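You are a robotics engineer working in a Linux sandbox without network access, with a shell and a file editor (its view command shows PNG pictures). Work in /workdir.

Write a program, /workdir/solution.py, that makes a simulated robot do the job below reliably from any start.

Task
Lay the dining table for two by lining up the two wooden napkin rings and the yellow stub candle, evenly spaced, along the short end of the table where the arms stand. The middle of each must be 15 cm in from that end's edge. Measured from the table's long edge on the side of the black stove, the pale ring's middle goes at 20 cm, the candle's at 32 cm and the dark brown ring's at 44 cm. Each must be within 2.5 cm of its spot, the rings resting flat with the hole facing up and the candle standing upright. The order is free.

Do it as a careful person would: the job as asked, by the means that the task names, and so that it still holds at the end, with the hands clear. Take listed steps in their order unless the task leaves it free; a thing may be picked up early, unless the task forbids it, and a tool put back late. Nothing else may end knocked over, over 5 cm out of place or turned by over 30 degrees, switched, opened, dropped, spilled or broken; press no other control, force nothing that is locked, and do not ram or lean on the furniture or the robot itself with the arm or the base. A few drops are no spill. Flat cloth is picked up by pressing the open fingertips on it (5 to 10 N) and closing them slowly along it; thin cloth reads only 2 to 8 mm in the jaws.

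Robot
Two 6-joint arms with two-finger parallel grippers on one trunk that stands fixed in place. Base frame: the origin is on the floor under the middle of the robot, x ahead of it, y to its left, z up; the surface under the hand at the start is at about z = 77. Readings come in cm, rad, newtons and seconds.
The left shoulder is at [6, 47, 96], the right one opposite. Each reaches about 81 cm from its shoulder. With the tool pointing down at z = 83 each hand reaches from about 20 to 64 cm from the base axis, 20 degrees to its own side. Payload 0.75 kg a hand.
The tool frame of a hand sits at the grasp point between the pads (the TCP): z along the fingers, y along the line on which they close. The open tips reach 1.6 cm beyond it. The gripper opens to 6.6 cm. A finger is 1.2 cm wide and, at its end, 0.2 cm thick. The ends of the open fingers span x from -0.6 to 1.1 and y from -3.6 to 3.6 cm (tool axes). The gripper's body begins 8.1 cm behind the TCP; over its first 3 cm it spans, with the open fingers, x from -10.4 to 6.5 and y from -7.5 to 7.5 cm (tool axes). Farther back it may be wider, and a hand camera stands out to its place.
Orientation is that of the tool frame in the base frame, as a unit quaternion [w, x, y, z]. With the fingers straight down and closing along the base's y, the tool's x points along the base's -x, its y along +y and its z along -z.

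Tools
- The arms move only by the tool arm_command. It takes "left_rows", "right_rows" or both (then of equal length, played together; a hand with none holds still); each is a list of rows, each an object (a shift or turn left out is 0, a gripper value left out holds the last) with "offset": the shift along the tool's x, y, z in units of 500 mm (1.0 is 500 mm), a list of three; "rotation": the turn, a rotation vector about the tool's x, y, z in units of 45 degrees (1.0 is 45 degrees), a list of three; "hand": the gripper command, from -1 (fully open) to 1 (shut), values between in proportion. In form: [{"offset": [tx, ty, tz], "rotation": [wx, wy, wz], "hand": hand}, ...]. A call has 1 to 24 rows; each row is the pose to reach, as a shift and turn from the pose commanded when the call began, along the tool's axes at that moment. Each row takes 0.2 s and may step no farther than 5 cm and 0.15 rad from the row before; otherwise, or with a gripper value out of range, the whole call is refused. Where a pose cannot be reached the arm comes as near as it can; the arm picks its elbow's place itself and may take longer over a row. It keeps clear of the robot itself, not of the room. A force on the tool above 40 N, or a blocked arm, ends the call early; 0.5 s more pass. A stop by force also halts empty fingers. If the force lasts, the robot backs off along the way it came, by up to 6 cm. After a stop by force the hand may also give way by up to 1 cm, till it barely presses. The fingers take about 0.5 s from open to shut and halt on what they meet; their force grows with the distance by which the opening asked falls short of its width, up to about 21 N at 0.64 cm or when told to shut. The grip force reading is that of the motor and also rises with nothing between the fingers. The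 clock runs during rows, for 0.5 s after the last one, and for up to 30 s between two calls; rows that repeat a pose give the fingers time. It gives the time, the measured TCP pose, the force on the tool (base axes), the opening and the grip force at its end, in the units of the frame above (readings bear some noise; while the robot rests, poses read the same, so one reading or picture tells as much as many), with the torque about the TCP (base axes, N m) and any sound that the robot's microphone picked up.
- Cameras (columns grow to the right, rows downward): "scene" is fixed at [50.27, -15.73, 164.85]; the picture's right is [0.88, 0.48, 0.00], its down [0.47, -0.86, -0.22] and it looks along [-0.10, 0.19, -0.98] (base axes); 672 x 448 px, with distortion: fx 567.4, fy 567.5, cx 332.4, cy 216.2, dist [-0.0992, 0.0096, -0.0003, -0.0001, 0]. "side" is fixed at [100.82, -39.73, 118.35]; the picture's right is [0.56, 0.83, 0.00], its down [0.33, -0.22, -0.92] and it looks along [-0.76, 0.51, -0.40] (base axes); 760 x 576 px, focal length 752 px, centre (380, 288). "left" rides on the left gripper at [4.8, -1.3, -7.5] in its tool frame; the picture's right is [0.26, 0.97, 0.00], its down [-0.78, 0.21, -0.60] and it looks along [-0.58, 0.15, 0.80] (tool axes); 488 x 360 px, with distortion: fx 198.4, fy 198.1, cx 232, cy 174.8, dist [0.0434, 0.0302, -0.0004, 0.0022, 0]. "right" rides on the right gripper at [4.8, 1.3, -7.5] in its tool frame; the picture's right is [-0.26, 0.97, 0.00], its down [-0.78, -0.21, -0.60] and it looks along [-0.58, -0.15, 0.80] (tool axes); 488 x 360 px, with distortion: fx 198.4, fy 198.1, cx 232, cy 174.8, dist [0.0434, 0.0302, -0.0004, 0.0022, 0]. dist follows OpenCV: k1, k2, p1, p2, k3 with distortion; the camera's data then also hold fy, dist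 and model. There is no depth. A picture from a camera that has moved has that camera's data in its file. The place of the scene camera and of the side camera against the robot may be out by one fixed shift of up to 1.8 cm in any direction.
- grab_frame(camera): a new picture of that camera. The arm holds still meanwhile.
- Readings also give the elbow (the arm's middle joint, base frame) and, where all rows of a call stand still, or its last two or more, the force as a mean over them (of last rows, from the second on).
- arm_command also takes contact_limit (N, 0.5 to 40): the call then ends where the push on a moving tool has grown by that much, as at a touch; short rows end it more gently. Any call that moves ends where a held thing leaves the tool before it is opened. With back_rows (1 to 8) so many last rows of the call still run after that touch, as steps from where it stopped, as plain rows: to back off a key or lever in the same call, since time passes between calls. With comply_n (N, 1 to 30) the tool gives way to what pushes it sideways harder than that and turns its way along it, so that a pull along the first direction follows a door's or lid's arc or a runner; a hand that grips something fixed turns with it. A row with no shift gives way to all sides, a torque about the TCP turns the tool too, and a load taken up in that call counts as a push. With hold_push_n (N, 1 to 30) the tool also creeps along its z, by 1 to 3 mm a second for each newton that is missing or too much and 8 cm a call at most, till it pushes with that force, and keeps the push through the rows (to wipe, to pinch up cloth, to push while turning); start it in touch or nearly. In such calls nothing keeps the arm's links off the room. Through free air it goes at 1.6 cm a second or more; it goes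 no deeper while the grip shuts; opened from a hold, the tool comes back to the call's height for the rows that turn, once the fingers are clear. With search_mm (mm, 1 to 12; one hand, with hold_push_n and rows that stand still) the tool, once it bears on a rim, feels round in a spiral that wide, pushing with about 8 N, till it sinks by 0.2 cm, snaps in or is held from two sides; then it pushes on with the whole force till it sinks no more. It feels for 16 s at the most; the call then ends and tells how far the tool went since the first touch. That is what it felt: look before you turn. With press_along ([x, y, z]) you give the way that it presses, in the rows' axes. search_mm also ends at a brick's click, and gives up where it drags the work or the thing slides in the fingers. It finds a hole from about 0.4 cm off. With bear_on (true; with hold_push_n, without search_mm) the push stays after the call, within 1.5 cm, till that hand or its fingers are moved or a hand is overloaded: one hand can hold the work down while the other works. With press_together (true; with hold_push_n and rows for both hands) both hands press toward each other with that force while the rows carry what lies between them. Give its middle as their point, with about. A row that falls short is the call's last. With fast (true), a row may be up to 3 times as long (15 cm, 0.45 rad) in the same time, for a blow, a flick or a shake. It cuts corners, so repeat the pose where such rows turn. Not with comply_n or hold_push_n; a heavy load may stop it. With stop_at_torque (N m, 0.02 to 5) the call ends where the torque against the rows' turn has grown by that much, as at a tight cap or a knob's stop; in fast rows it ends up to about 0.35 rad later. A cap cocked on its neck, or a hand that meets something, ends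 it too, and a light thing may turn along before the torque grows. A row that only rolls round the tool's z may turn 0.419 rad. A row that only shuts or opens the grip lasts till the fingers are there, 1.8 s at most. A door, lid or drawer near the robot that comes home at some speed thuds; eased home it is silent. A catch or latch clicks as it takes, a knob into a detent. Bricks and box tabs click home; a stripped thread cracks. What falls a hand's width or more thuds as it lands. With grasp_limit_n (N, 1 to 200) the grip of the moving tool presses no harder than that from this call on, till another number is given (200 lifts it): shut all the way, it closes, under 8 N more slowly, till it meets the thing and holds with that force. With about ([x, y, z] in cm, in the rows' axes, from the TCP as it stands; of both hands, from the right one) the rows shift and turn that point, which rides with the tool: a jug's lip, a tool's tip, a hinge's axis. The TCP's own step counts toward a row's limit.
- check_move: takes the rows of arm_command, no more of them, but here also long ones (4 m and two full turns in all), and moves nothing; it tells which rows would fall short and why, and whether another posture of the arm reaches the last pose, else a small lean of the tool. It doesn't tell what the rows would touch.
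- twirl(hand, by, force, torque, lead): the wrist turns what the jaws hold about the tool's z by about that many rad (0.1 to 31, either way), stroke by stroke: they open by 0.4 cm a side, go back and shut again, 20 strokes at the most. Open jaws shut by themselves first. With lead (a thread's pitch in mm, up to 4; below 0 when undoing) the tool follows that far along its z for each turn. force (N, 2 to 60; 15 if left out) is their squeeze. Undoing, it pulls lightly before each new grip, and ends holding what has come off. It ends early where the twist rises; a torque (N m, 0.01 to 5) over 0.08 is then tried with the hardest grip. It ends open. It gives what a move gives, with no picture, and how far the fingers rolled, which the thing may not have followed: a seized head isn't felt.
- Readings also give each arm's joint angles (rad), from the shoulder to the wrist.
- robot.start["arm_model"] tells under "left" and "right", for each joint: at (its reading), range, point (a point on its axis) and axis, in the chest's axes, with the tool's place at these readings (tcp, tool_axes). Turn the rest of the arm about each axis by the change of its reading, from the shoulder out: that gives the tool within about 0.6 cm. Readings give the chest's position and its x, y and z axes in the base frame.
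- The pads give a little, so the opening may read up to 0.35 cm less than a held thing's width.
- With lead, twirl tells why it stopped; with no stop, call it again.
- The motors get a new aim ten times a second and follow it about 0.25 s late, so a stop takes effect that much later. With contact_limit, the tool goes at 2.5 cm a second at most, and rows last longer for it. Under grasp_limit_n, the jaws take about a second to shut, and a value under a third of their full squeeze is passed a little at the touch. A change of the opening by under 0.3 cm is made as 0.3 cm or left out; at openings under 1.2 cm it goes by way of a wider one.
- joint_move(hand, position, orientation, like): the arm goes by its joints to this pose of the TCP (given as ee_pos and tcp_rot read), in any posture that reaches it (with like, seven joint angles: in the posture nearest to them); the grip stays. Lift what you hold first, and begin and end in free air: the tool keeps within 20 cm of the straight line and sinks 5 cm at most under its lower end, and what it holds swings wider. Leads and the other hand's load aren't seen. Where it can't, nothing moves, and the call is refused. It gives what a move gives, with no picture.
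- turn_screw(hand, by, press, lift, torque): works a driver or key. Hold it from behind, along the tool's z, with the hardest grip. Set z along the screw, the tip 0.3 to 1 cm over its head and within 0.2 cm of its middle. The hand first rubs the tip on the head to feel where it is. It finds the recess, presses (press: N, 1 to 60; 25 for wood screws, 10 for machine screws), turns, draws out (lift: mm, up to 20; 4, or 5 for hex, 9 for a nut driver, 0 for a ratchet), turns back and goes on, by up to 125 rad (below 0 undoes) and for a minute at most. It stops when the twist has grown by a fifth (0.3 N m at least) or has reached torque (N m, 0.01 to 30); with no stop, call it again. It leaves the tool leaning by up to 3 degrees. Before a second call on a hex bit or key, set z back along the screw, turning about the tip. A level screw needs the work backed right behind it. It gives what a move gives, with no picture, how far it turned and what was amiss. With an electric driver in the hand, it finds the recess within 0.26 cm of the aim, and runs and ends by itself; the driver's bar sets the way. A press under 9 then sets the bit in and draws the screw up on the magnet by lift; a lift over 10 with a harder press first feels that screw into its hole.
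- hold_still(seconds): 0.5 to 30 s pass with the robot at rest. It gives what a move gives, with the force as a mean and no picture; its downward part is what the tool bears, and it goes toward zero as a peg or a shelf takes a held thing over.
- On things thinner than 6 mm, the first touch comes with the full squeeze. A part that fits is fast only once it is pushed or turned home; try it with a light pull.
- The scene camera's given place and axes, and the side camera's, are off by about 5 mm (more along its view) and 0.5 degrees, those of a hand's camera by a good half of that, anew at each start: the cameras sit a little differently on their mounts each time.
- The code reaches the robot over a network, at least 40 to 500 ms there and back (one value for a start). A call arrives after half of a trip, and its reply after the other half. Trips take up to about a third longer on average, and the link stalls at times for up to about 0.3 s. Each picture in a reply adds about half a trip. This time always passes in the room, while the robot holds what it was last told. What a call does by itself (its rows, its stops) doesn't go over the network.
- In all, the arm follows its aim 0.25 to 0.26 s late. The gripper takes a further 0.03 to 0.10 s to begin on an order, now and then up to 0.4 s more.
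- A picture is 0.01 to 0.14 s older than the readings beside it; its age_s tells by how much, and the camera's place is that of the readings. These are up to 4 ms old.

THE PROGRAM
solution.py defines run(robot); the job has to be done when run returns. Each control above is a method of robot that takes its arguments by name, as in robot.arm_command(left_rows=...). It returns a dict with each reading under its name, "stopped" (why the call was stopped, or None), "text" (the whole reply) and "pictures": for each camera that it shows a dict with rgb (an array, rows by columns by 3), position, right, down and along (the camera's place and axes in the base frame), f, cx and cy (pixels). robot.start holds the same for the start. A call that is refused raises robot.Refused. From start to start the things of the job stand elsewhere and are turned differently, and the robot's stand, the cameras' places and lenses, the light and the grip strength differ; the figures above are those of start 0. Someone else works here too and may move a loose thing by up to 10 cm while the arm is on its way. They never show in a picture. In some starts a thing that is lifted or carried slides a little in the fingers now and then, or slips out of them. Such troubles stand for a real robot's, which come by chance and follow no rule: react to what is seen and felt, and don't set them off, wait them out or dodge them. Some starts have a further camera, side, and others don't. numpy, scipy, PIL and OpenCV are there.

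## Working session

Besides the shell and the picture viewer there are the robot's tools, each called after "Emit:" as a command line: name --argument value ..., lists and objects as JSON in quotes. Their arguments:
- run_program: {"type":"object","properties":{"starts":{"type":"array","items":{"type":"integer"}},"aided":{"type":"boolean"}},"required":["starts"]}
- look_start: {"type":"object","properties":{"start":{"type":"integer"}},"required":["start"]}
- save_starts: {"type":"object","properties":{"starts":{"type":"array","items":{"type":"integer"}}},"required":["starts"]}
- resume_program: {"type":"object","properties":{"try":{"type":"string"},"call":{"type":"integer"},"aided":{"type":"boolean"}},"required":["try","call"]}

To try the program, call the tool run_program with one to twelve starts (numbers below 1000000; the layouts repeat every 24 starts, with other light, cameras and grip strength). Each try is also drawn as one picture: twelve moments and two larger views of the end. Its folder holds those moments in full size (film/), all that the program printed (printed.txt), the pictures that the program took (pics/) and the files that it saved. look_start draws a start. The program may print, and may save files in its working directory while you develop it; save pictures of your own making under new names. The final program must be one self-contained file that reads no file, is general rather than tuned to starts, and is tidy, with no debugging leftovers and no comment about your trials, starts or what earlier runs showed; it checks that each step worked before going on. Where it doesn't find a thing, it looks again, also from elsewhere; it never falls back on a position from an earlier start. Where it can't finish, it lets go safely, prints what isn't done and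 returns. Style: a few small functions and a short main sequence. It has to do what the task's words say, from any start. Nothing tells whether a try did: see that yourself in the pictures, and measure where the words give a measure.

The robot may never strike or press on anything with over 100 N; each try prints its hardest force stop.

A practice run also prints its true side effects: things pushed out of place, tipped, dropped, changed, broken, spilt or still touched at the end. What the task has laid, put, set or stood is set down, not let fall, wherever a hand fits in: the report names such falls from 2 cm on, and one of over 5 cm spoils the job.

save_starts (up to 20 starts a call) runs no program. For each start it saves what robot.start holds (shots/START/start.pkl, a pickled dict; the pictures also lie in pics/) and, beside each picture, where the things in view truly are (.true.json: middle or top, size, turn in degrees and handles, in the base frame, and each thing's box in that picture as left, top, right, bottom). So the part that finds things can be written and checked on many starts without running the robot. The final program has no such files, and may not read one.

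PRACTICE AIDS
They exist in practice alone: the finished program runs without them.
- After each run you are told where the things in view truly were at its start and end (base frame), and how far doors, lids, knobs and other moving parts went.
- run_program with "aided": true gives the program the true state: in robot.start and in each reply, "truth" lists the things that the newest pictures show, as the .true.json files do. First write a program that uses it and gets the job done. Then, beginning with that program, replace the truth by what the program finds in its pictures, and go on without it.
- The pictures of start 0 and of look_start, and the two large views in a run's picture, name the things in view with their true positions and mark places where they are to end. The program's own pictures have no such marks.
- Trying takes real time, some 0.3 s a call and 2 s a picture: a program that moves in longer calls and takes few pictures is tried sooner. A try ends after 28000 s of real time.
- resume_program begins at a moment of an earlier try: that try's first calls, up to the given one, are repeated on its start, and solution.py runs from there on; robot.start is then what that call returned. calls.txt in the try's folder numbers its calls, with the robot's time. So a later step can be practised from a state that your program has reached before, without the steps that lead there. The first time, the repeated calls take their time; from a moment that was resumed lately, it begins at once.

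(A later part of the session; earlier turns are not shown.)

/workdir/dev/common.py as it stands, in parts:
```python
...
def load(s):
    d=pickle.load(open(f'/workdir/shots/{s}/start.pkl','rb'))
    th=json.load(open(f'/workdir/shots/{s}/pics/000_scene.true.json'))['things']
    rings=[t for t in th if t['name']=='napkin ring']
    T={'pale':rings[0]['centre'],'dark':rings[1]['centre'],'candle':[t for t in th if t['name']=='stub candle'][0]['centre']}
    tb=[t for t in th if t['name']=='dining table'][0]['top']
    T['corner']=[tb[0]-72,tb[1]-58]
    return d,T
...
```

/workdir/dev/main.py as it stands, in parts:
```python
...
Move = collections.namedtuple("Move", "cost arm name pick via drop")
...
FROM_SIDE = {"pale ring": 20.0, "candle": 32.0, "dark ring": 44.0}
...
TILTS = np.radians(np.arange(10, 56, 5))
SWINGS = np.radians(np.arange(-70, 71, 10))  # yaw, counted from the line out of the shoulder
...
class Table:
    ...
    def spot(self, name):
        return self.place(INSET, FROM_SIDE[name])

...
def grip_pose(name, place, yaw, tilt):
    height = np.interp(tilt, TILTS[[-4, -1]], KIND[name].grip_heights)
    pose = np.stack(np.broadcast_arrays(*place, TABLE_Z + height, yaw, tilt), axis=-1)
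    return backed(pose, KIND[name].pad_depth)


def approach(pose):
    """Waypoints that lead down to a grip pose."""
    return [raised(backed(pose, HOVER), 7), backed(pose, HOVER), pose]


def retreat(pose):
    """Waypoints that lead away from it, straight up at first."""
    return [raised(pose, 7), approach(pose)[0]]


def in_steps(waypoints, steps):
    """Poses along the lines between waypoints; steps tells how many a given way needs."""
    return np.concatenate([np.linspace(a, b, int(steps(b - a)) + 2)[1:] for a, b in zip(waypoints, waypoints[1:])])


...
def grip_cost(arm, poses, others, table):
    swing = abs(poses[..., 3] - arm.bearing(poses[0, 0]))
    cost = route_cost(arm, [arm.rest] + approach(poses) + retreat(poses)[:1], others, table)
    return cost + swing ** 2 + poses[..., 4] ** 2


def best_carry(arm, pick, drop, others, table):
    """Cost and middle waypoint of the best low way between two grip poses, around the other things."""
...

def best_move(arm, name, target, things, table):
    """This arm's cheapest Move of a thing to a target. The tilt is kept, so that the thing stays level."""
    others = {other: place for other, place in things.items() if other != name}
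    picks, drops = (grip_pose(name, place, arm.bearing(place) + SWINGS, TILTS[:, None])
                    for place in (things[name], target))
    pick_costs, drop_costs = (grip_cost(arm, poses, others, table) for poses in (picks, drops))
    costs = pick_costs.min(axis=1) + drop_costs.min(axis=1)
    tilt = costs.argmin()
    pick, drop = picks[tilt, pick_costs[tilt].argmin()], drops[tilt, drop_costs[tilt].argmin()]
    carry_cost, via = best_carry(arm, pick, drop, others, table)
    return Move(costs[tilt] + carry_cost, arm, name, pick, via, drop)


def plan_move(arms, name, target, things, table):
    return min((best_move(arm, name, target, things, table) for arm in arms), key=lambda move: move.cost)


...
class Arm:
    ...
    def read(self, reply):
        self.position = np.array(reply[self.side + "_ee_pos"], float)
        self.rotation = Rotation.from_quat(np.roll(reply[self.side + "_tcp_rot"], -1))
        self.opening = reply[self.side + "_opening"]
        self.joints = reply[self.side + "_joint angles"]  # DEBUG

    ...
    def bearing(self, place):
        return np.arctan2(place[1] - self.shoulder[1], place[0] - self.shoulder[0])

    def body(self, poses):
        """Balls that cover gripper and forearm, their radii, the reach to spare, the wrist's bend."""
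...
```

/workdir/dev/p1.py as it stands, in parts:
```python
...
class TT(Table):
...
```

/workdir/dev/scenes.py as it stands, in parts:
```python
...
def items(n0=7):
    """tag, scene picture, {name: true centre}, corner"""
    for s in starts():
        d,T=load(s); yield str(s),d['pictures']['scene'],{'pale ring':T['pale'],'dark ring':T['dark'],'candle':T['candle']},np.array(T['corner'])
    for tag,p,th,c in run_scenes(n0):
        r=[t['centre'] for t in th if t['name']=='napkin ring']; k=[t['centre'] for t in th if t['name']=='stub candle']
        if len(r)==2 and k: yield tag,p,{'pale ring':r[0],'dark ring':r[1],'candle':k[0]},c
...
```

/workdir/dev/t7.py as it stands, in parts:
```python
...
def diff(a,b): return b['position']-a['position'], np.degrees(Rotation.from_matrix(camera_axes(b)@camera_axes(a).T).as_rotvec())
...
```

```bash
cd /workdir; ls runs | tail -15; ls runs/*1095* ; cat runs/*1095*/dbg.txt | cut -c1-220 | head -120
```

```text
016_start54
016_start70
017_start15
017_start26
017_start52
018_start1058
018_start1060
018_start1064
018_start1068
018_start1071
018_start1073
018_start1076
018_start1084
018_start1095
018_start1097
calls.txt
dbg.txt
film
film.png
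log.pkl
pics
printed.txt
solution.py
   left calibrated True [0.21 1.01 0.58] [ 0.9 -0.6  2.6]
   [4.1] left aim [  8.8  18.7 104.4] err [ 0.13 -0.28 -0.22] rot [ 0.1 -0.5  0.5] F [1.2, -14.4, 3.6] op 6.59 j -0.244 None
   right calibrated True [0.32 0.73 0.87] [ 0.4  0.3 -2.9]
   [8.1] right aim [  8.7 -20.5 104.1] err [ 0.14  0.31 -0.21] rot [-0.2 -0.6 -0.9] F [2.0, 11.9, 2.1] op 6.59 j -0.286 None
   [11.4] right aim [ 32.7 -22.7 104.1] err [-0.45 -0.22  0.14] rot [-0.1  0.1  0.5] F [-8.3, -8.0, -4.5] op 6.59 j -0.176 None
   right calibrated True [-0.13  0.53  0.81] [ 1.2  0.4 -2.7]
   [15.1] right aim [  9.1 -20.3 104.2] err [ 0.12 -0.28 -0.06] rot [ 0.6 -1.  -0.7] F [-0.9, -10.2, -9.0] op 6.59 j -0.297 None
corner [ 33.35 -39.26] [ 1.     -0.0063]
things {'pale ring': [50.3, 2.0], 'dark ring': [61.1, -12.5], 'candle': [68.3, 7.2]} {'pale ring': 21.47, 'dark ring': 21.2, 'candle': 24.5}
plan 1.0 right pale ring [48. 30.] [63. 30.] [49. -9.]
   [19.5] right aim [31.9 -9.4 98. ] err [-0.34 -0.35  0.18] rot [-0.2  0.   0.2] F [-8.7, -12.5, -2.8] op 6.59 j 0.148 None
   right calibrated True [0.09 0.48 0.84] [ 0.9  0.9 -2.9]
   [21.9] right aim [46.8 -2.2 93.8] err [-0.3  -0.18  0.14] rot [-0.3  0.1  0.2] F [-12.8, -14.0, -1.1] op 6.59 j 0.571 None
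   right calibrated True [0.32 0.5  0.68] [ 1.4  0.9 -2.8]
   [23.9] right aim [46.6 -2.2 87. ] err [ 0.24 -0.06  0.92] rot [ 0.4 -0.4 -0. ] F [3.7, 2.0, 6.6] op 6.59 j 0.644 None
   right calibrated True [0.48 0.43 0.64] [ 1.2  1.1 -2.9]
   refound [50.26  2.04] [0.05 0.1 ]
   [25.7] right aim [48.2 -0.1 82.7] err [ 0.01 -0.27  0.35] rot [-0.4  0.4 -0. ] F [-13.4, -15.6, 3.0] op 6.59 j 0.799 None
   right calibrated True [0.56 0.35 0.58] [ 1.2  1.4 -2.6]
   refound [50.26  2.04] [0.1  0.03]
   [27.7] right aim [49.8  1.7 78.4] err [ 0.13 -0.2   0.46] rot [ 0.1  0.  -0.3] F [-16.2, -19.6, 4.5] op 6.59 j 0.962 None
   [28.7] right aim [49.7  1.9 78. ] err [ 0.35 -0.24  0.85] rot [ 0.2 -0.  -0.5] F [-16.7, -21.1, 7.2] op 6.59 j 0.969 None
   [29.5] right aim [49.5  2.  77.6] err [ 0.57 -0.12  1.26] rot [ 0.4 -0.5 -0.2] F [-1.5, -3.9, 10.8] op 6.55 j 0.969 None
   [31.0] right aim [49.5  2.  77.6] err [0.12 0.41 1.24] rot [ 0.7 -0.5 -0.1] F [-4.6, -5.2, 8.9] op 4.33 j 0.97 None
   [32.6] right aim [49.8  1.7 82.3] err [-0.46 -0.41 -2.68] rot [-1.7  1.6 -0.1] F [-2.1, -1.7, -7.7] op 4.33 j 0.948 None
   [38.1] right aim [ 48.4 -14.4  81.6] err [-0.19  0.12 -1.22] rot [-0.5  1.2  0. ] F [12.7, 10.1, -8.0] op 4.33 j 0.602 None
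   [40.4] right aim [ 47.9 -19.7  81.4] err [-0.22  0.16 -1.08] rot [-0.3  0.8 -0. ] F [13.1, 7.8, -8.2] op 4.33 j 0.536 None
   lift 1.87 2.68
   right calibrated True [ 0.46 -0.03  0.54] [ 1.2  0.7 -3. ]
   [42.1] right aim [ 48.2 -19.2  78.9] err [-0.31 -0.04  0.35] rot [ 0.2  0.1 -0.3] F [-11.5, -5.6, 5.4] op 4.33 j 0.569 None
   [43.4] right aim [ 48.2 -19.2  78. ] err [-0.11  0.13  0.82] rot [ 0.6 -0.2 -0.1] F [-11.7, -5.9, 9.1] op 4.33 j 0.585 None
   [44.2] right aim [ 48.2 -19.2  77.3] err [0.16 0.31 1.51] rot [ 1.2 -0.8 -0. ] F [-13.3, -8.3, 15.6] op 4.33 j 0.59 None
   down 0.3
   [45.0] right aim [ 48.4 -18.9  78.8] err [0.12 0.18 0.09] rot [ 0.4 -0.1 -0.1] F [4.0, 3.7, 0.6] op 4.33 j 0.592 None
   [46.3] right aim [ 48.4 -18.9  78.8] err [-0.01  0.2   0.01] rot [ 0.6 -0.   0. ] F [5.7, 3.1, 0.1] op 6.59 j 0.592 None
   [48.5] right aim [ 45.7 -23.8  92.9] err [ 0.13  0.27 -0.8 ] rot [0.1 0.8 0.3] F [13.2, 6.6, -3.3] op 6.59 j 0.222 None
   [51.6] right aim [  8.5 -19.7 104.5] err [ 0.12 -0.22 -0.06] rot [ 0.5 -0.9 -0.3] F [-0.8, -10.2, -7.8] op 6.59 j -0.278 None
things {'pale ring': [48.7, -19.2], 'dark ring': [61.1, -12.5], 'candle': [68.3, 7.1]} {'pale ring': 0.29, 'dark ring': 21.19, 'candle': 24.49}
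plan 0.9 right dark ring [52. 35.] [50. 35.] [55. -4.]
   [55.5] right aim [ 37.7 -18.1  98. ] err [-0.42 -0.26  0.27] rot [-0.4  0.1  0.1] F [-9.9, -7.6, -2.4] op 6.59 j 0.051 None
   right calibrated True [0.14 0.18 0.91] [ 1.1  0.9 -2.9]
   [57.9] right aim [ 57.4 -17.2  93.3] err [-0.53 -0.11  0.23] rot [0.  0.5 0.3] F [-15.3, -5.9, 0.1] op 6.59 j 0.524 None
   right calibrated True [ 0.55 -0.07  0.75] [ 1.6  1.1 -2.8]
   [60.1] right aim [ 57.  -17.   86.4] err [0.17 0.04 0.69] rot [ 0.7 -0.1 -0.1] F [5.4, 1.2, 4.6] op 6.59 j 0.614 None
   right calibrated True [ 0.65 -0.08  0.69] [ 1.5  1.1 -2.7]
   refound [ 61.06 -12.51] [-0.01  0.06]
   [61.8] right aim [ 58.6 -14.6  82.4] err [-0.25 -0.1   0.23] rot [-0.   0.2  0.1] F [-15.4, -8.9, 3.1] op 6.59 j 0.759 None
   right calibrated True [0.54 0.03 0.58] [ 1.4  0.9 -2.9]
   refound [ 61.06 -12.51] None
the dark ring is no longer where it was seen
   [64.6] right aim [ 55.2 -19.3  97.7] err [ 0.17  0.2  -1.39] rot [ 0.1  1.2 -0.2] F [16.9, 8.7, -1.1] op 6.59 j 0.429 None
   [68.0] right aim [  8.5 -19.8 104.4] err [ 0.18 -0.11 -0.46] rot [-0.2 -0.8 -0.4] F [0.2, -4.8, -8.4] op 6.59 j -0.267 None
things {'pale ring': [48.7, -19.2], 'dark ring': [56.8, -5.1], 'candle': [68.3, 7.2]} {'pale ring': 0.29, 'dark ring': 12.75, 'candle': 24.49}
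plan 0.7 right dark ring [39. 35.] [50. 35.] [53. -0.]
   [71.8] right aim [ 34.5 -13.2  97.9] err [-0.48 -0.29  0.26] rot [-0.2 -0.1  0.1] F [-9.5, -10.3, -2.1] op 6.59 j 0.07 None
   right calibrated True [0.07 0.39 0.84] [ 1.1  1.  -2.9]
   [74.4] right aim [52.3 -9.2 93.3] err [-0.39 -0.04  0.2 ] rot [-0.3  0.4  0.1] F [-14.6, -10.9, -0.3] op 6.59 j 0.503 None
   right calibrated True [0.47 0.24 0.78] [ 1.5  1.3 -2.6]
   [76.3] right aim [51.9 -9.  86.4] err [0.28 0.02 0.87] rot [ 0.4 -0.6 -0.3] F [3.3, 1.7, 5.4] op 6.59 j 0.593 None
   right calibrated True [0.48 0.28 0.6 ] [ 1.5  1.  -3. ]
   refound [56.82 -5.12] [-0.02  0.09]
   [78.0] right aim [54.1 -7.1 82.5] err [-0.14 -0.19  0.27] rot [-0.3  0.2 -0.2] F [-14.8, -12.1, 3.2] op 6.59 j 0.749 None
   right calibrated True [0.55 0.24 0.49] [ 1.6  0.8 -2.9]
   refound [56.82 -5.12] [0.   0.09]
   [80.0] right aim [56.3 -5.3 78.5] err [ 0.02 -0.06  0.33] rot [ 0.2 -0.1 -0.2] F [-18.7, -14.4, 3.9] op 6.59 j 0.922 None
   [81.9] right aim [56.3 -5.3 78.5] err [ 0.12 -0.05  0.37] rot [ 0.1 -0.2 -0.1] F [-12.3, -11.1, 3.5] op 4.37 j 0.922 None
   [83.4] right aim [56.3 -5.3 82.4] err [-0.43 -0.48 -2.56] rot [-1.5  1.8 -0.4] F [-1.6, -1.8, -8.7] op 4.37 j 0.897 None
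   [88.0] right aim [48.1  4.4 80.1] err [ 0.22 -0.21  0.27] rot [ 0.1 -0.3 -0.3] F [-16.2, -19.3, 2.5] op 4.37 j 0.935 None
   lift 1.87 2.56
   right calibrated False [0.55 0.24 0.49] [ 1.6  0.8 -2.9]
   [89.4] right aim [47.9  4.6 78.9] err [ 0.11 -0.21  0.34] rot [-0.1  0.  -0.3] F [-8.6, -13.1, 5.3] op 4.37 j 0.956 None
   [90.5] right aim [47.9  4.6 78. ] err [ 0.26 -0.02  0.86] rot [ 0.3 -0.4 -0. ] F [-9.6, -12.5, 8.0] op 4.37 j 0.969 None
   [91.3] right aim [47.9  4.6 77.3] err [0.41 0.14 1.54] rot [ 0.8 -0.8 -0.1] F [-13.7, -17.5, 11.3] op 4.37 j 0.972 None
   down 0.3
   [92.3] right aim [48.3  4.7 78.8] err [ 0.01 -0.02  0.01] rot [-0.2 -0.1 -0.1] F [-3.2, -3.4, 2.6] op 4.37 j 0.974 None
   [93.5] right aim [48.3  4.7 78.8] err [ 0.01 -0.01  0.01] rot [-0.2 -0.1 -0.1] F [-9.0, -11.0, 1.8] op 6.59 j 0.974 None
   [95.8] right aim [44.4 -0.  92.5] err [ 0.1   0.12 -1.57] rot [-0.7  0.6  0. ] F [13.2, 15.7, -4.0] op 6.59 j 0.588 None
   [99.2] right aim [  8.4 -20.  104.5] err [ 0.15  0.34 -0.41] rot [-0.4 -0.9 -0.2] F [0.8, 8.7, -1.3] op 6.59 j -0.253 None
things {'pale ring': [48.7, -19.2], 'dark ring': [48.8, 4.9], 'candle': [68.3, 7.1]} {'pale ring': 0.29, 'dark ring': 0.31, 'candle': 24.5}
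plan 33.6 left candle [-33.  50.] [-22.  50.] [53. -4.]
   [102.9] left aim [40.3 13.8 97.6] err [-0.41  0.27  0.26] rot [ 0.2  0.1 -0.3] F [-10.8, 9.3, -2.2] op 6.59 j 0.113 None
   left calibrated True [0.19 1.35 0.38] [-0.1  1.2  1.8]
   [105.5] left aim [61.3 10.1 93.2] err [-0.42  0.01  0.12] rot [ 0.1  0.6 -0.1] F [-17.2, 11.0, 1.7] op 6.59 j 0.637 None
   left calibrated True [ 0.19  0.77 -0.09] [-1.1  0.8  1.2]
   [107.4] left aim [61.3 10.7 86.7] err [ 0.02 -0.3   0.89] rot [-0.6 -0.2  0.1] F [3.7, -1.8, 5.8] op 6.59 j 0.73 None
   left calibrated True [ 0.33  0.85 -0.08] [-1.3  1.   1.3]
   refound [68.3   7.14] [ 0.15 -0.08]
   [109.0] left aim [64.6  8.5 83.5] err [-0.22 -0.06  0.26] rot [-0.4  0.3 -0.1] F [-21.0, 13.8, 3.3] op 6.59 j 0.922 None
   left calibrated True [ 0.18  0.96 -0.21] [-1.5  0.5  1. ]
   refound [68.3   7.14] [ 0.36 -0.21]
   [111.2] left aim [68.2  6.2 80.4] err [-0.06 -0.14  0.29] rot [-0.4  0.4  0.1] F [-31.0, 19.1, 5.3] op 6.59 j 1.204 None
   [113.2] left aim [68.2  6.2 80.4] err [-0.03 -0.16  0.26] rot [-0.2  0.4  0.1] F [-11.0, 7.4, 6.2] op 3.74 j 1.21 None
   [114.7] left aim [68.2  6.2 84.3] err [-0.42  0.1  -3.03] rot [0.8 2.1 0.3] F [31.6, -21.3, -9.7] op 3.74 j 1.189 None
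   [115.8] left aim [54.7 -3.3 84.3] err [12.8   9.49 -2.57] rot [ 0.5  2.4 -6.8] F [-28.7, 18.6, 2.7] op 3.74 j 1.166 stopped in row 3 (left hand): the force on the tool passed its limit at 40 N (the readings are from a
the left arm was stopped: stopped in row 3 (left hand): the force on the tool passed its limit at 40 N (the readings are from after the stop); the commanded pose is now the measured one
   [116.8] left aim [67.4  6.2 80.7] err [0.01 0.28 0.11] rot [ 0.5  0.3 -0.1] F [-27.1, 19.8, 5.8] op 3.74 j 1.182 None
   [117.9] left aim [67.4  6.2 79.8] err [0.19 0.16 0.9 ] rot [ 0.1 -0.3 -0.1] F [-24.7, 17.8, 7.5] op 3.74 j 1.19 None
   [118.7] left aim [67.4  6.2 79.1] err [0.4  0.02 1.57] rot [-0.4 -0.8 -0. ] F [-24.9, 17.4, 10.3] op 3.74 j 1.199 None
   down 0.4
   [119.6] left aim [67.8  6.2 80.6] err [0.02 0.   0.04] rot [-0.  0. -0.] F [-1.0, -0.3, 1.7] op 3.74 j 1.201 None
   [120.8] left aim [67.8  6.2 80.6] err [0.06 0.   0.21] rot [-0.1  0.1  0.1] F [-27.5, 17.7, 3.9] op 6.55 j 1.201 None
   [123.3] left aim [61.2 10.1 92.8] err [ 0.14  0.19 -1.8 ] rot [0.9 1.4 0.1] F [21.9, -14.2, -2.4] op 6.55 j 0.7 None
   [127.1] left aim [  8.8  18.8 105.2] err [ 0.17  0.07 -0.92] rot [ 1.2 -1.3  0.2] F [-0.1, -0.3, -9.0] op 6.55 j -0.22 None
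things {'pale ring': [48.7, -19.2], 'dark ring': [48.9, 4.9], 'candle': [68.1, 7.3]} {'pale ring': 0.29, 'dark ring': 0.32, 'candle': 24.43}
plan 19.2 left candle [-23.  50.] [-22.  50.] [52. -2.]
   [130.9] left aim [39.8 13.2 98.4] err [-0.58  0.43  0.19] rot [ 0.6 -0.2 -0.5] F [-10.1, 9.2, -2.1] op 6.55 j 0.099 None
   left calibrated True [0.17 1.26 0.42] [-0.2  0.9  1.9]
   [133.5] left aim [60.5  9.2 93.2] err [-0.38  0.24  0.39] rot [ 0.4  0.2 -0.1] F [-14.5, 13.0, 1.1] op 6.55 j 0.637 None
   left calibrated True [0.13 0.93 0.17] [-1.1  0.6  1.6]
   [135.3] left aim [60.5  9.5 86.4] err [0.18 0.04 1.19] rot [-0.1 -0.7  0.2] F [0.9, -1.6, 5.3] op 6.55 j 0.742 None
   left calibrated True [ 0.63  0.84 -0.02] [-1.3  0.5  1.8]
   refound [68.07  7.32] [0.18 0.05]
   [136.9] left aim [63.7  8.2 83.4] err [-0.13  0.08  0.53] rot [ 0.  -0.3 -0.1] F [-17.1, 15.1, 4.8] op 6.55 j 0.913 None
   left calibrated True [ 0.31  0.89 -0.01] [-1.3  0.1  1.7]
   refound [68.07  7.32] [ 0.8  -0.17]
   [139.3] left aim [68.2  6.4 80.2] err [0.   0.02 0.5 ] rot [-0.1 -0.2 -0.3] F [-26.5, 21.3, 6.6] op 6.55 j 1.213 None
   [140.2] left aim [68.2  6.4 79.7] err [-0.02  0.08  0.38] rot [ 0.   0.1 -0.2] F [-25.1, 20.1, 8.5] op 6.55 j 1.225 None
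   [141.6] left aim [68.2  6.4 79.7] err [0.06 0.06 0.46] rot [-0.  -0.2 -0.2] F [-13.2, 9.0, 5.0] op 3.63 j 1.225 None
   [143.2] left aim [68.2  6.4 84.1] err [-0.33  0.42 -2.97] rot [ 1.5  1.7 -0.1] F [15.2, -11.6, -10.6] op 3.63 j 1.201 None
   [144.3] left aim [53.9 -1.5 83.9] err [13.62  8.13 -1.84] rot [ 1.1  1.5 -0.4] F [-28.3, 21.9, 3.0] op 3.63 j 1.166 stopped in row 3 (left hand): the force on the tool passed its limit at 40 N (the readings are from a
```

```bash
cd /workdir; cat runs/018_start1095/dbg.txt | cut -c1-190 | sed -n 120,175p; python3 - <<'E'
import pickle,numpy as np
log=pickle.load(open('/workdir/runs/018_start1095/log.pkl','rb'))
s=log[0][2]
m=s['arm_model']['left']
j=np.array([m['point'][k] for k in (1,3,5)]+[m['tcp']])
print(np.linalg.norm(np.diff(j,axis=0),axis=1))
E
grep -h "stopped in" runs/01[458]_*/dbg.txt | grep -v "^the" | cut -c1-200
```

```text
   [144.3] left aim [53.9 -1.5 83.9] err [13.62  8.13 -1.84] rot [ 1.1  1.5 -0.4] F [-28.3, 21.9, 3.0] op 3.63 j 1.166 stopped in row 3 (left hand): the force on the tool passed its limit at
the left arm was stopped: stopped in row 3 (left hand): the force on the tool passed its limit at 40 N (the readings are from after the stop); the commanded pose is now the measured one
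   [145.6] left aim [67.6  6.6 80.5] err [-0.01  0.18  0.03] rot [0.7 0.2 0.1] F [-20.1, 14.8, 6.7] op 3.63 j 1.192 None
   [146.6] left aim [67.6  6.6 79.6] err [0.12 0.08 0.61] rot [ 0.4 -0.4  0.1] F [-23.3, 18.6, 8.5] op 3.63 j 1.204 None
   [147.5] left aim [67.6  6.6 78.9] err [ 0.29 -0.03  1.3 ] rot [-0.  -0.8  0. ] F [-23.2, 17.0, 11.7] op 3.63 j 1.213 None
   down 0.1
   [148.3] left aim [67.8  6.6 80.2] err [ 0.09  0.02 -0.02] rot [0.2 0.2 0.1] F [-28.4, 20.9, 5.2] op 3.63 j 1.218 None
   [149.6] left aim [67.8  6.6 80.2] err [ 0.11  0.07 -0.12] rot [ 0.2 -0.   0.1] F [4.5, -4.0, 3.1] op 6.59 j 1.22 None
   [151.8] left aim [60.7  9.5 92.6] err [ 0.2   0.31 -2.11] rot [1.5 1.3 0.4] F [20.4, -15.2, -3.3] op 6.59 j 0.716 None
   [156.1] left aim [  8.7  18.9 105. ] err [ 0.17  0.05 -1.01] rot [ 1.5 -1.  -0.1] F [0.0, 0.2, -9.9] op 6.59 j -0.218 None
things {'pale ring': [48.7, -19.2], 'dark ring': [48.9, 4.9], 'candle': [67.8, 7.8]} {'pale ring': 0.29, 'dark ring': 0.32, 'candle': 24.5}
plan 13.8 left candle [-22.  50.] [-22.  50.] [53. -3.]
   [159.8] left aim [39.5 13.5 98.2] err [-0.3   0.26  0.14] rot [ 0.7 -0.4 -0.4] F [-9.8, 9.0, -0.4] op 6.59 j 0.096 None
   left calibrated True [0.16 1.29 0.36] [0. 1. 2.]
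   [162.3] left aim [60.2  9.6 93.3] err [-0.28  0.26  0.16] rot [ 0.5  0.2 -0.1] F [-14.2, 11.6, 2.2] op 6.59 j 0.625 None
   left calibrated True [0.17 0.26 0.31] [-0.6  0.7  2.4]
   [164.3] left aim [60.2 10.6 86.3] err [ 0.31 -0.01  0.94] rot [-0.4 -0.8  0.2] F [1.9, -3.5, 4.0] op 6.59 j 0.717 None
   left calibrated True [0.65 0.89 0.02] [-1.3  0.7  1.7]
   refound [67.78  7.83] [0.24 0.03]
   [165.9] left aim [63.5  8.6 83.4] err [-0.04  0.22  0.24] rot [ 0.1 -0.   0.2] F [-17.1, 14.3, 5.4] op 6.59 j 0.901 None
   left calibrated False [0.65 0.89 0.02] [-1.3  0.7  1.7]
   refound [67.78  7.83] [ 0.69 -0.14]
   [168.0] left aim [67.5  6.9 80.2] err [-0.02  0.05  0.25] rot [ 0.1 -0.   0.1] F [-24.7, 19.4, 6.4] op 6.59 j 1.154 None
   [169.5] left aim [67.5  6.9 80.2] err [0.08 0.05 0.12] rot [-0.1  0.   0.2] F [-11.0, 8.0, 3.9] op 3.78 j 1.161 None
   [170.9] left aim [67.5  6.9 84.1] err [-0.31  0.38 -3.24] rot [1.3 2.  0.2] F [12.7, -9.5, -10.3] op 3.78 j 1.141 None
   [176.4] left aim [54.  -3.1 84. ] err [ 0.12  0.6  -2.74] rot [ 1.7  1.1 -0.2] F [17.4, -21.0, -11.3] op 3.78 j 1.002 None
   [179.5] left aim [47.5 -8.1 81.8] err [ 0.35  0.39 -0.1 ] rot [ 0.6 -0.2  0. ] F [-10.6, 22.2, 5.0] op 3.78 j 1.026 None
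   lift 1.5 3.0
   left calibrated False [0.65 0.89 0.02] [-1.3  0.7  1.7]
   [180.8] left aim [47.3 -8.4 80.6] err [ 0.35  0.41 -0.02] rot [ 0.7 -0.3  0.1] F [-11.1, 23.1, 5.4] op 3.78 j 1.056 None
   [181.8] left aim [47.3 -8.4 79.7] err [0.47 0.29 0.52] rot [ 0.4 -0.6  0.2] F [-12.1, 20.7, 10.6] op 3.78 j 1.07 None
   down 0.0
   [182.7] left aim [47.8 -8.1 80.2] err [0.19 0.08 0.03] rot [ 0.3 -0.4  0. ] F [-12.3, 20.8, 5.9] op 3.78 j 1.07 None
   [184.3] left aim [47.8 -8.1 80.2] err [0.22 0.09 0.06] rot [ 0.3 -0.6 -0.1] F [1.1, -0.7, -0.1] op 6.59 j 1.07 None
   [186.8] left aim [40.4 -5.2 93.1] err [ 0.26  0.15 -2.08] rot [ 1.9 -0.   0.1] F [9.6, -20.0, -4.2] op 6.59 j 0.674 None
   [190.4] left aim [  8.4  18.8 105. ] err [ 0.2  -0.27 -0.74] rot [ 0.5 -1.1  0.3] F [1.3, -10.3, -1.2] op 6.59 j -0.22 None
things {'pale ring': [48.7, -19.2], 'dark ring': [48.9, 4.9], 'candle': [48.0, -7.0]} {'pale ring': 0.29, 'dark ring': 0.31, 'candle': 0.66}
[30.5866327  30.00082832 19.97172501]
   [71.6] right aim [ 43.9 -20.   77.9] err [-0.06  0.31  1.32] rot [ 0.8 -0.1  0.3] F [-2.2, 0.1, -2.9] op 5.9 j [ 1.04  0.67 -1.93] stopped in row 1 (right hand): the force on the tool passed its li
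   [143.7] left aim [43.1  3.1 77.5] err [0.44 0.2  1.6 ] rot [-0.4 -1.2  0.8] F [0.6, -1.7, -0.1] op 5.74 j [-1.09  0.64  1.68] stopped in row 1 (left hand): the force on the tool passed its limit at
   [94.0] left aim [54.2 -3.4 84. ] err [12.46  9.68 -3.  ] rot [1.2 2.8 0.1] F [-19.1, 14.9, 1.9] op 3.89 j [-0.35  0.53  0.43] stopped in row 3 (left hand): the force on the tool passed its limit at
   [115.8] left aim [54.7 -3.3 84.3] err [12.8   9.49 -2.57] rot [ 0.5  2.4 -6.8] F [-28.7, 18.6, 2.7] op 3.74 j 1.166 stopped in row 3 (left hand): the force on the tool passed its limit at 40 N (the
   [144.3] left aim [53.9 -1.5 83.9] err [13.62  8.13 -1.84] rot [ 1.1  1.5 -0.4] F [-28.3, 21.9, 3.0] op 3.63 j 1.166 stopped in row 3 (left hand): the force on the tool passed its limit at 40 N (the
```

```bash
cd /workdir/dev; cat p3.py; cat ev.py; (time python3 p3.py 1) 2>&1 | tail -50
```

```text
from p1 import *
import main
rnd=len(sys.argv)>1; rng=np.random.default_rng(int(sys.argv[1]) if rnd else 0)
for s in [26]+[s for s in starts() if s<24]:
    d,T=load(s); rb=types.SimpleNamespace(start=d); arms=[Arm(rb,'left'),Arm(rb,'right')]
    tb=TT(T['corner']); things={n:np.array(T[n.split()[0]][:2]) for n in FROM_SIDE}
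    if rnd:
        n=list(things)[rng.integers(3)]
        while True:
            a=rng.uniform(0,6.28);p=things[n]+rng.uniform(5,10)*np.array([np.cos(a),np.sin(a)])
            if all(np.linalg.norm(p-q)>6.5 for k,q in things.items() if k!=n):break
        things[n]=p
    out=f'{s:2d} '
    for it in range(6):
        todo=[n for n in things if np.linalg.norm(things[n]-tb.spot(n))>1]
        if not todo: break
        m=next_move(arms,todo,things,tb)
        g,sl,b=soda_gap(m.arm,[m.arm.rest]+approach(m.pick)+[m.via,m.drop]+retreat(m.drop)+[m.arm.rest],tb.corner)
        out+=f"| {m.arm.side[0].upper()}{m.name[0]} c{m.cost:.0f} t{np.degrees(m.pick[4]):.0f}"+(f" sl{sl:.1f}" if sl<4 else '')+(f" soda{g:.1f}" if g<3 else '')+' '
        if m.cost>UNSAFE: out+=f'UNSAFE {things[m.name].round()}'; break
        things[m.name]=m.drop[:2]+KIND[m.name].pad_depth*tool_axes(m.drop)[:2,2]
    print(out)
"""short summary of runs: python3 ev.py first_run_number [last]"""
import pickle,sys,glob,os,numpy as np
n0=int(sys.argv[1]); n1=int(sys.argv[2]) if len(sys.argv)>2 else 9999
for r in sorted(glob.glob('/workdir/runs/*')):
    n=int(os.path.basename(r).split('_')[0])
    if not n0<=n<=n1 or not os.path.exists(r+'/dbg.txt'): continue
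    L=open(r+'/dbg.txt').read().splitlines()
    out=[];last='} {'
    for l in L:
        if l.startswith('things'): last=l
        elif l.startswith('plan'):
            w=l.replace('[',' ').replace(']',' ').split(); k=5 if w[4]=='ring' else 4
            out.append(f"| {w[2][0].upper()}{w[3][0]} c{float(w[1]):.0f} t{float(w[k+1]):.0f}")
        elif 'calibrated False' in l: out.append('nc')
        elif 'refound' in l and 'None' in l: out.append('NOREF')
        elif l.startswith('   lift'): out.append('h'+l.split()[1][:3])
        elif l.startswith('   down'): out.append('d'+l.split()[1])
        elif not l.startswith('   ') and not l.startswith('corner'): out.append('!!'+l.replace('the ','').replace('; commanded pose is now measured one','')[:70])
    print(os.path.basename(r),' '.join(out),'=>',[float(x.split(':')[1].strip(' }')) for x in last[last.index('} {')+2:].split(',') if ':' in x])
26 | Rd c1 t30 | Rp c2 t40 | Lc c127 t55 sl3.0 soda0.2 
 0 | Rp c0 t20 | Rd c1 t35 | Lc c13 t50 sl3.1 
 1 | Lc c0 t25 | Rp c2 t35 | Rd c1 t35 | Rc c0 t10 
 3 | Rd c1 t30 | Rp c3 t40 | Lc c2 t30 sl4.0 
 4 | Lc c0 t10 | Rp c9 t30 | Ld c10 t35 sl2.8 | Rc c0 t15 
 5 | Rp c0 t10 | Rd c1 t35 | Lc c1 t40 
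 6 | Lp c13 t45 sl2.4 | Ld c0 t15 | Lc c1 t35 
 7 | Rp c1 t25 | Rd c1 t35 | Lc c1 t25 
 8 | Rp c5 t45 | Lc c6 t55 sl4.0 | Ld c2 t45 
 9 | Rp c0 t15 | Rd c20 t50 sl1.0 | Lc c1 t30 
10 | Rp c0 t20 | Rd c1 t35 | Lc c1 t30 
11 | Rp c0 t15 | Ld c6 t45 sl2.8 | Lc c1 t20 
12 | Rp c0 t10 | Rd c0 t25 | Lc c1 t35 
13 | Rp c1 t30 | Ld c1 t30 | Lc c2 t45 
14 | Rp c4 t35 | Rd c1 t35 | Lc c0 t20 
15 | Rp c1 t30 | Rd c1 t30 | Rc c5 t45 sl3.0 
16 | Rp c0 t10 | Rc c1 t30 | Rd c4 t25 
17 | Rp c0 t15 | Rc c8 t50 sl3.2 | Rd c1 t30 
18 | Rp c0 t10 | Rd c0 t25 | Lc c2 t40 
19 | Rp c2 t40 | Rd c1 t40 | Lc c1 t35 
20 | Rp c0 t10 | Rd c1 t35 | Lc c8 t25 
21 | Rp c0 t15 | Rd c547 t55 sl-1.9 UNSAFE [70. -6.]
22 | Rp c0 t10 | Rd c1 t30 | Rc c2 t40 
23 | Rp c0 t25 | Rd c1 t40 | Lc c1 t35 

real	0m53.785s
user	0m53.063s
sys	0m0.139s
```

```bash
cd /workdir/dev; python3 - <<'E'
s=open('main.py').read()
old=s[s.index('def best_move('):s.index('def plan_move(')]
new='''def best_move(arm, name, target, things, table):
    """This arm's cheapest Move of a thing to a target. The tilt hardly changes, so the thing stays level."""
    others = {other: place for other, place in things.items() if other != name}
    picks, drops = (grip_pose(name, place, arm.bearing(place) + SWINGS, TILTS[:, None])
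                    for place in (things[name], target))
    pick_costs, drop_costs = (grip_cost(arm, poses, others, table) for poses in (picks, drops))
    lean = np.degrees(TILTS[:, None] - TILTS)
    costs = pick_costs.min(axis=1)[:, None] + drop_costs.min(axis=1) + 0.01 * lean ** 4
    i, j = np.unravel_index(costs.argmin(), costs.shape)
    pick, drop = picks[i, pick_costs[i].argmin()], drops[j, drop_costs[j].argmin()]
    drop[2] = pick[2]
    carry_cost, via = best_carry(arm, pick, drop, others, table)
    return Move(costs[i, j] + carry_cost, arm, name, pick, via, drop)


'''
open('main.py','w').write(s.replace(old,new))
E
sed -i 's/t{np.degrees(m.pick\[4\]):.0f}"/t{np.degrees(m.pick[4]):.0f}\/{np.degrees(m.drop[4]):.0f}"/' p3.py
python3 p3.py > /tmp/a.txt & python3 p3.py 1 > /tmp/b.txt & wait; cat /tmp/a.txt; echo; cat /tmp/b.txt
```

```text
26 | Rd c1 t30/30 | Rp c2 t40/40 | Lc c19 t55/55 sl3.3 
 0 | Rp c0 t20/20 | Rd c1 t35/35 | Lc c2 t40/40 
 1 | Lc c0 t25/25 | Rp c2 t35/35 | Rd c1 t35/35 | Rc c0 t10/10 
 3 | Rd c1 t30/30 | Rp c3 t40/40 | Lc c4 t30/30 sl4.0 
 4 | Rp c4 t35/35 | Lc c0 t20/20 | Ld c13 t45/45 sl2.1 
 5 | Rp c0 t10/10 | Rd c1 t35/35 | Lc c1 t40/40 
 6 | Rp c2 t40/40 | Ld c0 t15/15 | Lc c1 t35/35 
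 7 | Rp c1 t25/25 | Rd c1 t35/35 | Lc c2 t20/20 
 8 | Rp c1 t30/30 | Lc c6 t55/55 sl4.0 | Ld c2 t45/45 
 9 | Rp c0 t15/15 | Rd c1 t35/35 | Lc c1 t30/30 
10 | Rp c2 t35/35 | Rd c1 t35/35 | Lc c1 t30/30 
11 | Rp c0 t15/15 | Rd c1 t35/35 | Lc c1 t20/20 
12 | Rp c0 t10/10 | Lc c1 t30/30 sl4.0 | Rd c4 t25/25 
13 | Rp c1 t30/30 | Lc c1 t30/30 | Ld c1 t30/30 
14 | Rp c2 t35/35 | Rd c1 t35/35 | Lc c0 t20/20 
15 | Rp c1 t30/30 | Rd c1 t30/30 | Lc c20 t50/50 sl2.3 
16 | Rp c0 t15/15 | Rc c1 t30/30 | Rd c4 t25/25 
17 | Rp c0 t15/15 | Lc c30 t55/55 sl2.3 soda2.2 | Rd c1 t30/30 
18 | Rp c0 t10/10 | Rd c1 t25/25 | Rc c1 t35/35 
19 | Rp c3 t40/40 | Rd c1 t35/35 | Lc c1 t35/35 
20 | Rp c0 t15/15 | Rd c1 t35/35 | Lc c8 t25/25 
21 | Rp c0 t15/15 | Rd c1 t40/40 | Lc c1 t40/40 
22 | Rp c0 t10/10 | Rd c1 t30/30 | Rc c2 t40/40 
23 | Rp c1 t25/25 | Rd c1 t35/35 | Lc c1 t35/35 

26 | Rd c1 t30/30 | Rp c2 t40/40 | Lc c127 t55/55 sl3.0 soda0.2 
 0 | Rp c0 t20/20 | Rd c1 t35/35 | Lc c13 t50/50 sl3.1 
 1 | Lc c0 t25/25 | Rp c2 t35/35 | Rd c1 t35/35 | Rc c0 t10/10 
 3 | Rd c1 t30/30 | Rp c3 t40/40 | Lc c2 t30/30 sl4.0 
 4 | Lc c0 t10/10 | Rp c9 t30/30 | Ld c10 t35/35 sl2.8 | Rc c0 t15/15 
 5 | Rp c0 t10/10 | Rd c1 t35/35 | Lc c1 t40/40 
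 6 | Lp c13 t45/45 sl2.4 | Ld c0 t15/15 | Lc c1 t35/35 
 7 | Rp c1 t25/25 | Rd c1 t35/35 | Lc c1 t25/25 
 8 | Rp c5 t45/45 | Lc c6 t55/55 sl4.0 | Ld c2 t45/45 
 9 | Rp c0 t15/15 | Rd c20 t50/50 sl1.0 | Lc c1 t30/30 
10 | Rp c0 t20/20 | Rd c1 t35/35 | Lc c1 t30/30 
11 | Rp c0 t15/15 | Ld c6 t45/45 sl2.8 | Lc c1 t20/20 
12 | Rp c0 t10/10 | Rd c0 t25/25 | Lc c1 t35/35 
13 | Rp c1 t30/30 | Ld c1 t30/30 | Lc c2 t45/45 
14 | Rp c4 t35/35 | Rd c1 t35/35 | Lc c0 t20/20 
15 | Rp c1 t30/30 | Rd c1 t30/30 | Rc c5 t45/45 sl3.0 
16 | Rp c0 t10/10 | Rc c1 t30/30 | Rd c4 t25/25 
17 | Rp c0 t15/15 | Rc c8 t50/50 sl3.2 | Rd c1 t30/30 
18 | Rp c0 t10/10 | Rd c0 t25/25 | Lc c2 t40/40 
19 | Rp c2 t40/40 | Rd c1 t40/40 | Lc c1 t35/35 
20 | Rp c0 t10/10 | Rd c1 t35/35 | Lc c8 t25/25 
21 | Rp c0 t15/15 | Rd c547 t55/55 sl-1.9 UNSAFE [70. -6.]
22 | Rp c0 t10/10 | Rd c1 t30/30 | Rc c2 t40/40 
23 | Rp c0 t25/25 | Rd c1 t40/40 | Lc c1 t35/35 
```

```bash
cd /workdir/dev; cat p1.py | head -40; cat > t31.py <<'E'
from p1 import *
import main
for s in (15,17,26):
    d,T=load(s); rb=types.SimpleNamespace(start=d); arms=[Arm(rb,'left'),Arm(rb,'right')]
    tb=TT(T['corner']); things={n:np.array(T[n.split()[0]][:2]) for n in FROM_SIDE}
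    others={n:tb.spot(n) for n in things if n!='candle'}
    print(s,things['candle'],T['corner'])
    for arm in arms:
        picks, drops = (grip_pose('candle', place, arm.bearing(place) + SWINGS, TILTS[:, None]) for place in (things['candle'], tb.spot('candle')))
        pc,dc=(grip_cost(arm,p,others,tb) for p in (picks,drops))
        print(arm.side,'pick',pc.min(1).round(0)[-5:],np.degrees(SWINGS[pc.argmin(1)]).round()[-5:],'drop',dc.min(1).round(0)[-5:],np.degrees(SWINGS[dc.argmin(1)]).round()[-5:])
        for i in (-2,-1):
            p=picks[i,pc[i].argmin()]
            poses=in_steps([arm.rest]+approach(p)+retreat(p)[:1],lambda w:3)
            b,r,sl,be=arm.body(poses)
            print('  tilt',np.degrees(p[4]).round(),'slack',sl.min().round(1),'bend',be.round(0), 'low',(b[...,2]-r-77)[...,r>2].min().round(1))
E
python3 t31.py
```

```text
from common import load, starts
from main import *
import types,time,sys
def soda_gap(arm,wps,corner):
    balls,radii,slack,bend=arm.body(np.concatenate([np.linspace(a,b,12) for a,b in zip(wps,wps[1:])]))
    lo=np.r_[corner[0]+8,corner[1]+69.5,77];hi=np.r_[corner[0]+18,corner[1]+88,108]
    d=np.linalg.norm(np.maximum(np.maximum(lo-balls,balls-hi),0),axis=-1)-radii
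    return d.min(),slack.min(),bend.min()
class TT(Table):
    def __init__(s,c):
        s.corner=np.array(c,float);s.inward=np.array([1.,0]);s.leftward=np.array([0,1.])
        q=WORK_AREA-s.corner
        feet=((abs(q[...,0]-13)<6)&(q[...,1]>68)&(q[...,1]<80))|(np.linalg.norm(q-[29,76],axis=-1)<4)
        s.to_clutter=cv2.distanceTransform((~feet).astype(np.uint8),cv2.DIST_L2,5)/RES; s.to_unseen=s.to_clutter*0+100
if __name__=='__main__':
  rnd=len(sys.argv)>1; rng=np.random.default_rng(int(sys.argv[1]) if rnd else 0)
  for s in [26]+[s for s in starts() if s<24]:
    d,T=load(s); rb=types.SimpleNamespace(start=d); arms=[Arm(rb,'left'),Arm(rb,'right')]
    tb=TT(T['corner']); things={n:np.array(T[n.split()[0]][:2]) for n in FROM_SIDE}
    if rnd:
        n=list(things)[rng.integers(3)]
        while True:
            a=rng.uniform(0,6.28);p=things[n]+rng.uniform(5,10)*np.array([np.cos(a),np.sin(a)])
            if all(np.linalg.norm(p-q)>6.5 for k,q in things.items() if k!=n):break
        things[n]=p
    todo=list(things); out=f'{s:2d} '; t=time.time(); worst=0
    for it in range(6):
        todo=[n for n in things if np.linalg.norm(things[n]-tb.spot(n))>1]
        if not todo: break
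        cost,arm,name,pick,carry,drop=next_move(arms,todo,things,tb); worst=max(worst,cost)
        g=soda_gap(arm,[arm.rest]+approach(pick)+carry+approach(drop)[::-1]+[arm.rest],tb.corner)
        out+=f'|{name[0]}{arm.side[0]} c{cost:3.0f} t{np.degrees(pick[4]):2.0f} y{np.degrees(pick[3]-arm.bearing(pick)):3.0f}{np.degrees(drop[3]-arm.bearing(drop)):4.0f} g{min(g[0],9):1.0f} s{g[1]:3.1f} '
        things[name]=backed(drop,-PAD_DEPTH)[:2]
    if worst>(25 if rnd else 8) or it>3: print(out,f'{time.time()-t:.0f}s', (n,p.round()) if rnd else '')
15 [67.2  6.3] [33.0, -40.0]
left pick [1756.  764.   36.   12.   11.] [30.  0.  0. 10. 20.] drop [3. 1. 1. 1. 4.] [ 0.  0. 20. 30. 40.]
  tilt 50.0 slack 2.3 bend [68. 48. 31. 21. 18. 16. 13. 11. 13. 14. 17. 21. 23. 24. 26. 28.] low 2.4
  tilt 55.0 slack 1.8 bend [66. 45. 25. 15. 13. 11.  9.  7.  8. 10. 12. 16. 18. 19. 21. 22.] low 1.9
right pick [5531. 4045. 2889. 2834. 3273.] [0. 0. 0. 0. 0.] drop [1. 1. 1. 2. 2.] [-30. -40. -50. -50. -60.]
  tilt 50.0 slack -6.2 bend [68. 51. 38. 36. 33. 31. 28. 26. 32. 40. 39. 37. 39. 40. 42. 44.] low 2.4
  tilt 55.0 slack -6.8 bend [67. 47. 30. 23. 21. 19. 17. 15. 19. 28. 33. 31. 33. 35. 36. 38.] low 1.9
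17 [63.2  3.9] [28.0, -45.0]
left pick [285. 134.  80.  26.  19.] [ 0. 20. 20. 30. 30.] drop [8. 2. 1. 3. 3.] [ 0.  0. 10. 20. 30.]
  tilt 50.0 slack 1.5 bend [68. 49. 33. 27. 25. 23. 21. 19. 20. 21. 23. 25. 27. 28. 30. 31.] low 2.4
  tilt 55.0 slack 2.3 bend [66. 45. 27. 19. 17. 15. 13. 12. 12. 13. 15. 17. 19. 20. 21. 23.] low 1.9
right pick [1759. 2117. 2415. 2764.  639.] [0. 0. 0. 0. 0.] drop [1. 1. 2. 2. 2.] [-40. -50. -60. -60. -70.]
  tilt 50.0 slack -6.1 bend [68. 50. 34. 24. 22. 20. 17. 15. 17. 20. 25. 37. 39. 40. 42. 44.] low 2.4
  tilt 55.0 slack -2.2 bend [67. 46. 27. 14. 12.  9.  7.  5.  7. 10. 15. 23. 24. 25. 27. 29.] low 1.9
26 [63.7 16.9] [28.0, -40.0]
left pick [50. 34. 20. 13.  9.] [50. 50. 50. 50. 50.] drop [0. 1. 1. 1. 2.] [ 0. 10. 30. 40. 40.]
  tilt 50.0 slack 4.2 bend [68. 48. 35. 33. 32. 31. 29. 28. 27. 26. 26. 26. 27. 28. 29. 30.] low 2.4
  tilt 55.0 slack 4.6 bend [67. 45. 29. 27. 26. 25. 24. 22. 21. 21. 20. 20. 21. 22. 23. 24.] low 1.9
right pick [12018.  9781.  7935.  6410.  5235.] [0. 0. 0. 0. 0.] drop [1. 1. 2. 2. 2.] [-40. -50. -50. -60. -60.]
  tilt 50.0 slack -10.0 bend [69. 53. 44. 49. 48. 46. 45. 43. 42. 40. 39. 38. 39. 40. 42. 43.] low 2.4
  tilt 55.0 slack -8.9 bend [67. 49. 36. 43. 41. 40. 38. 37. 35. 34. 33. 32. 33. 35. 36. 37.] low 1.9
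```

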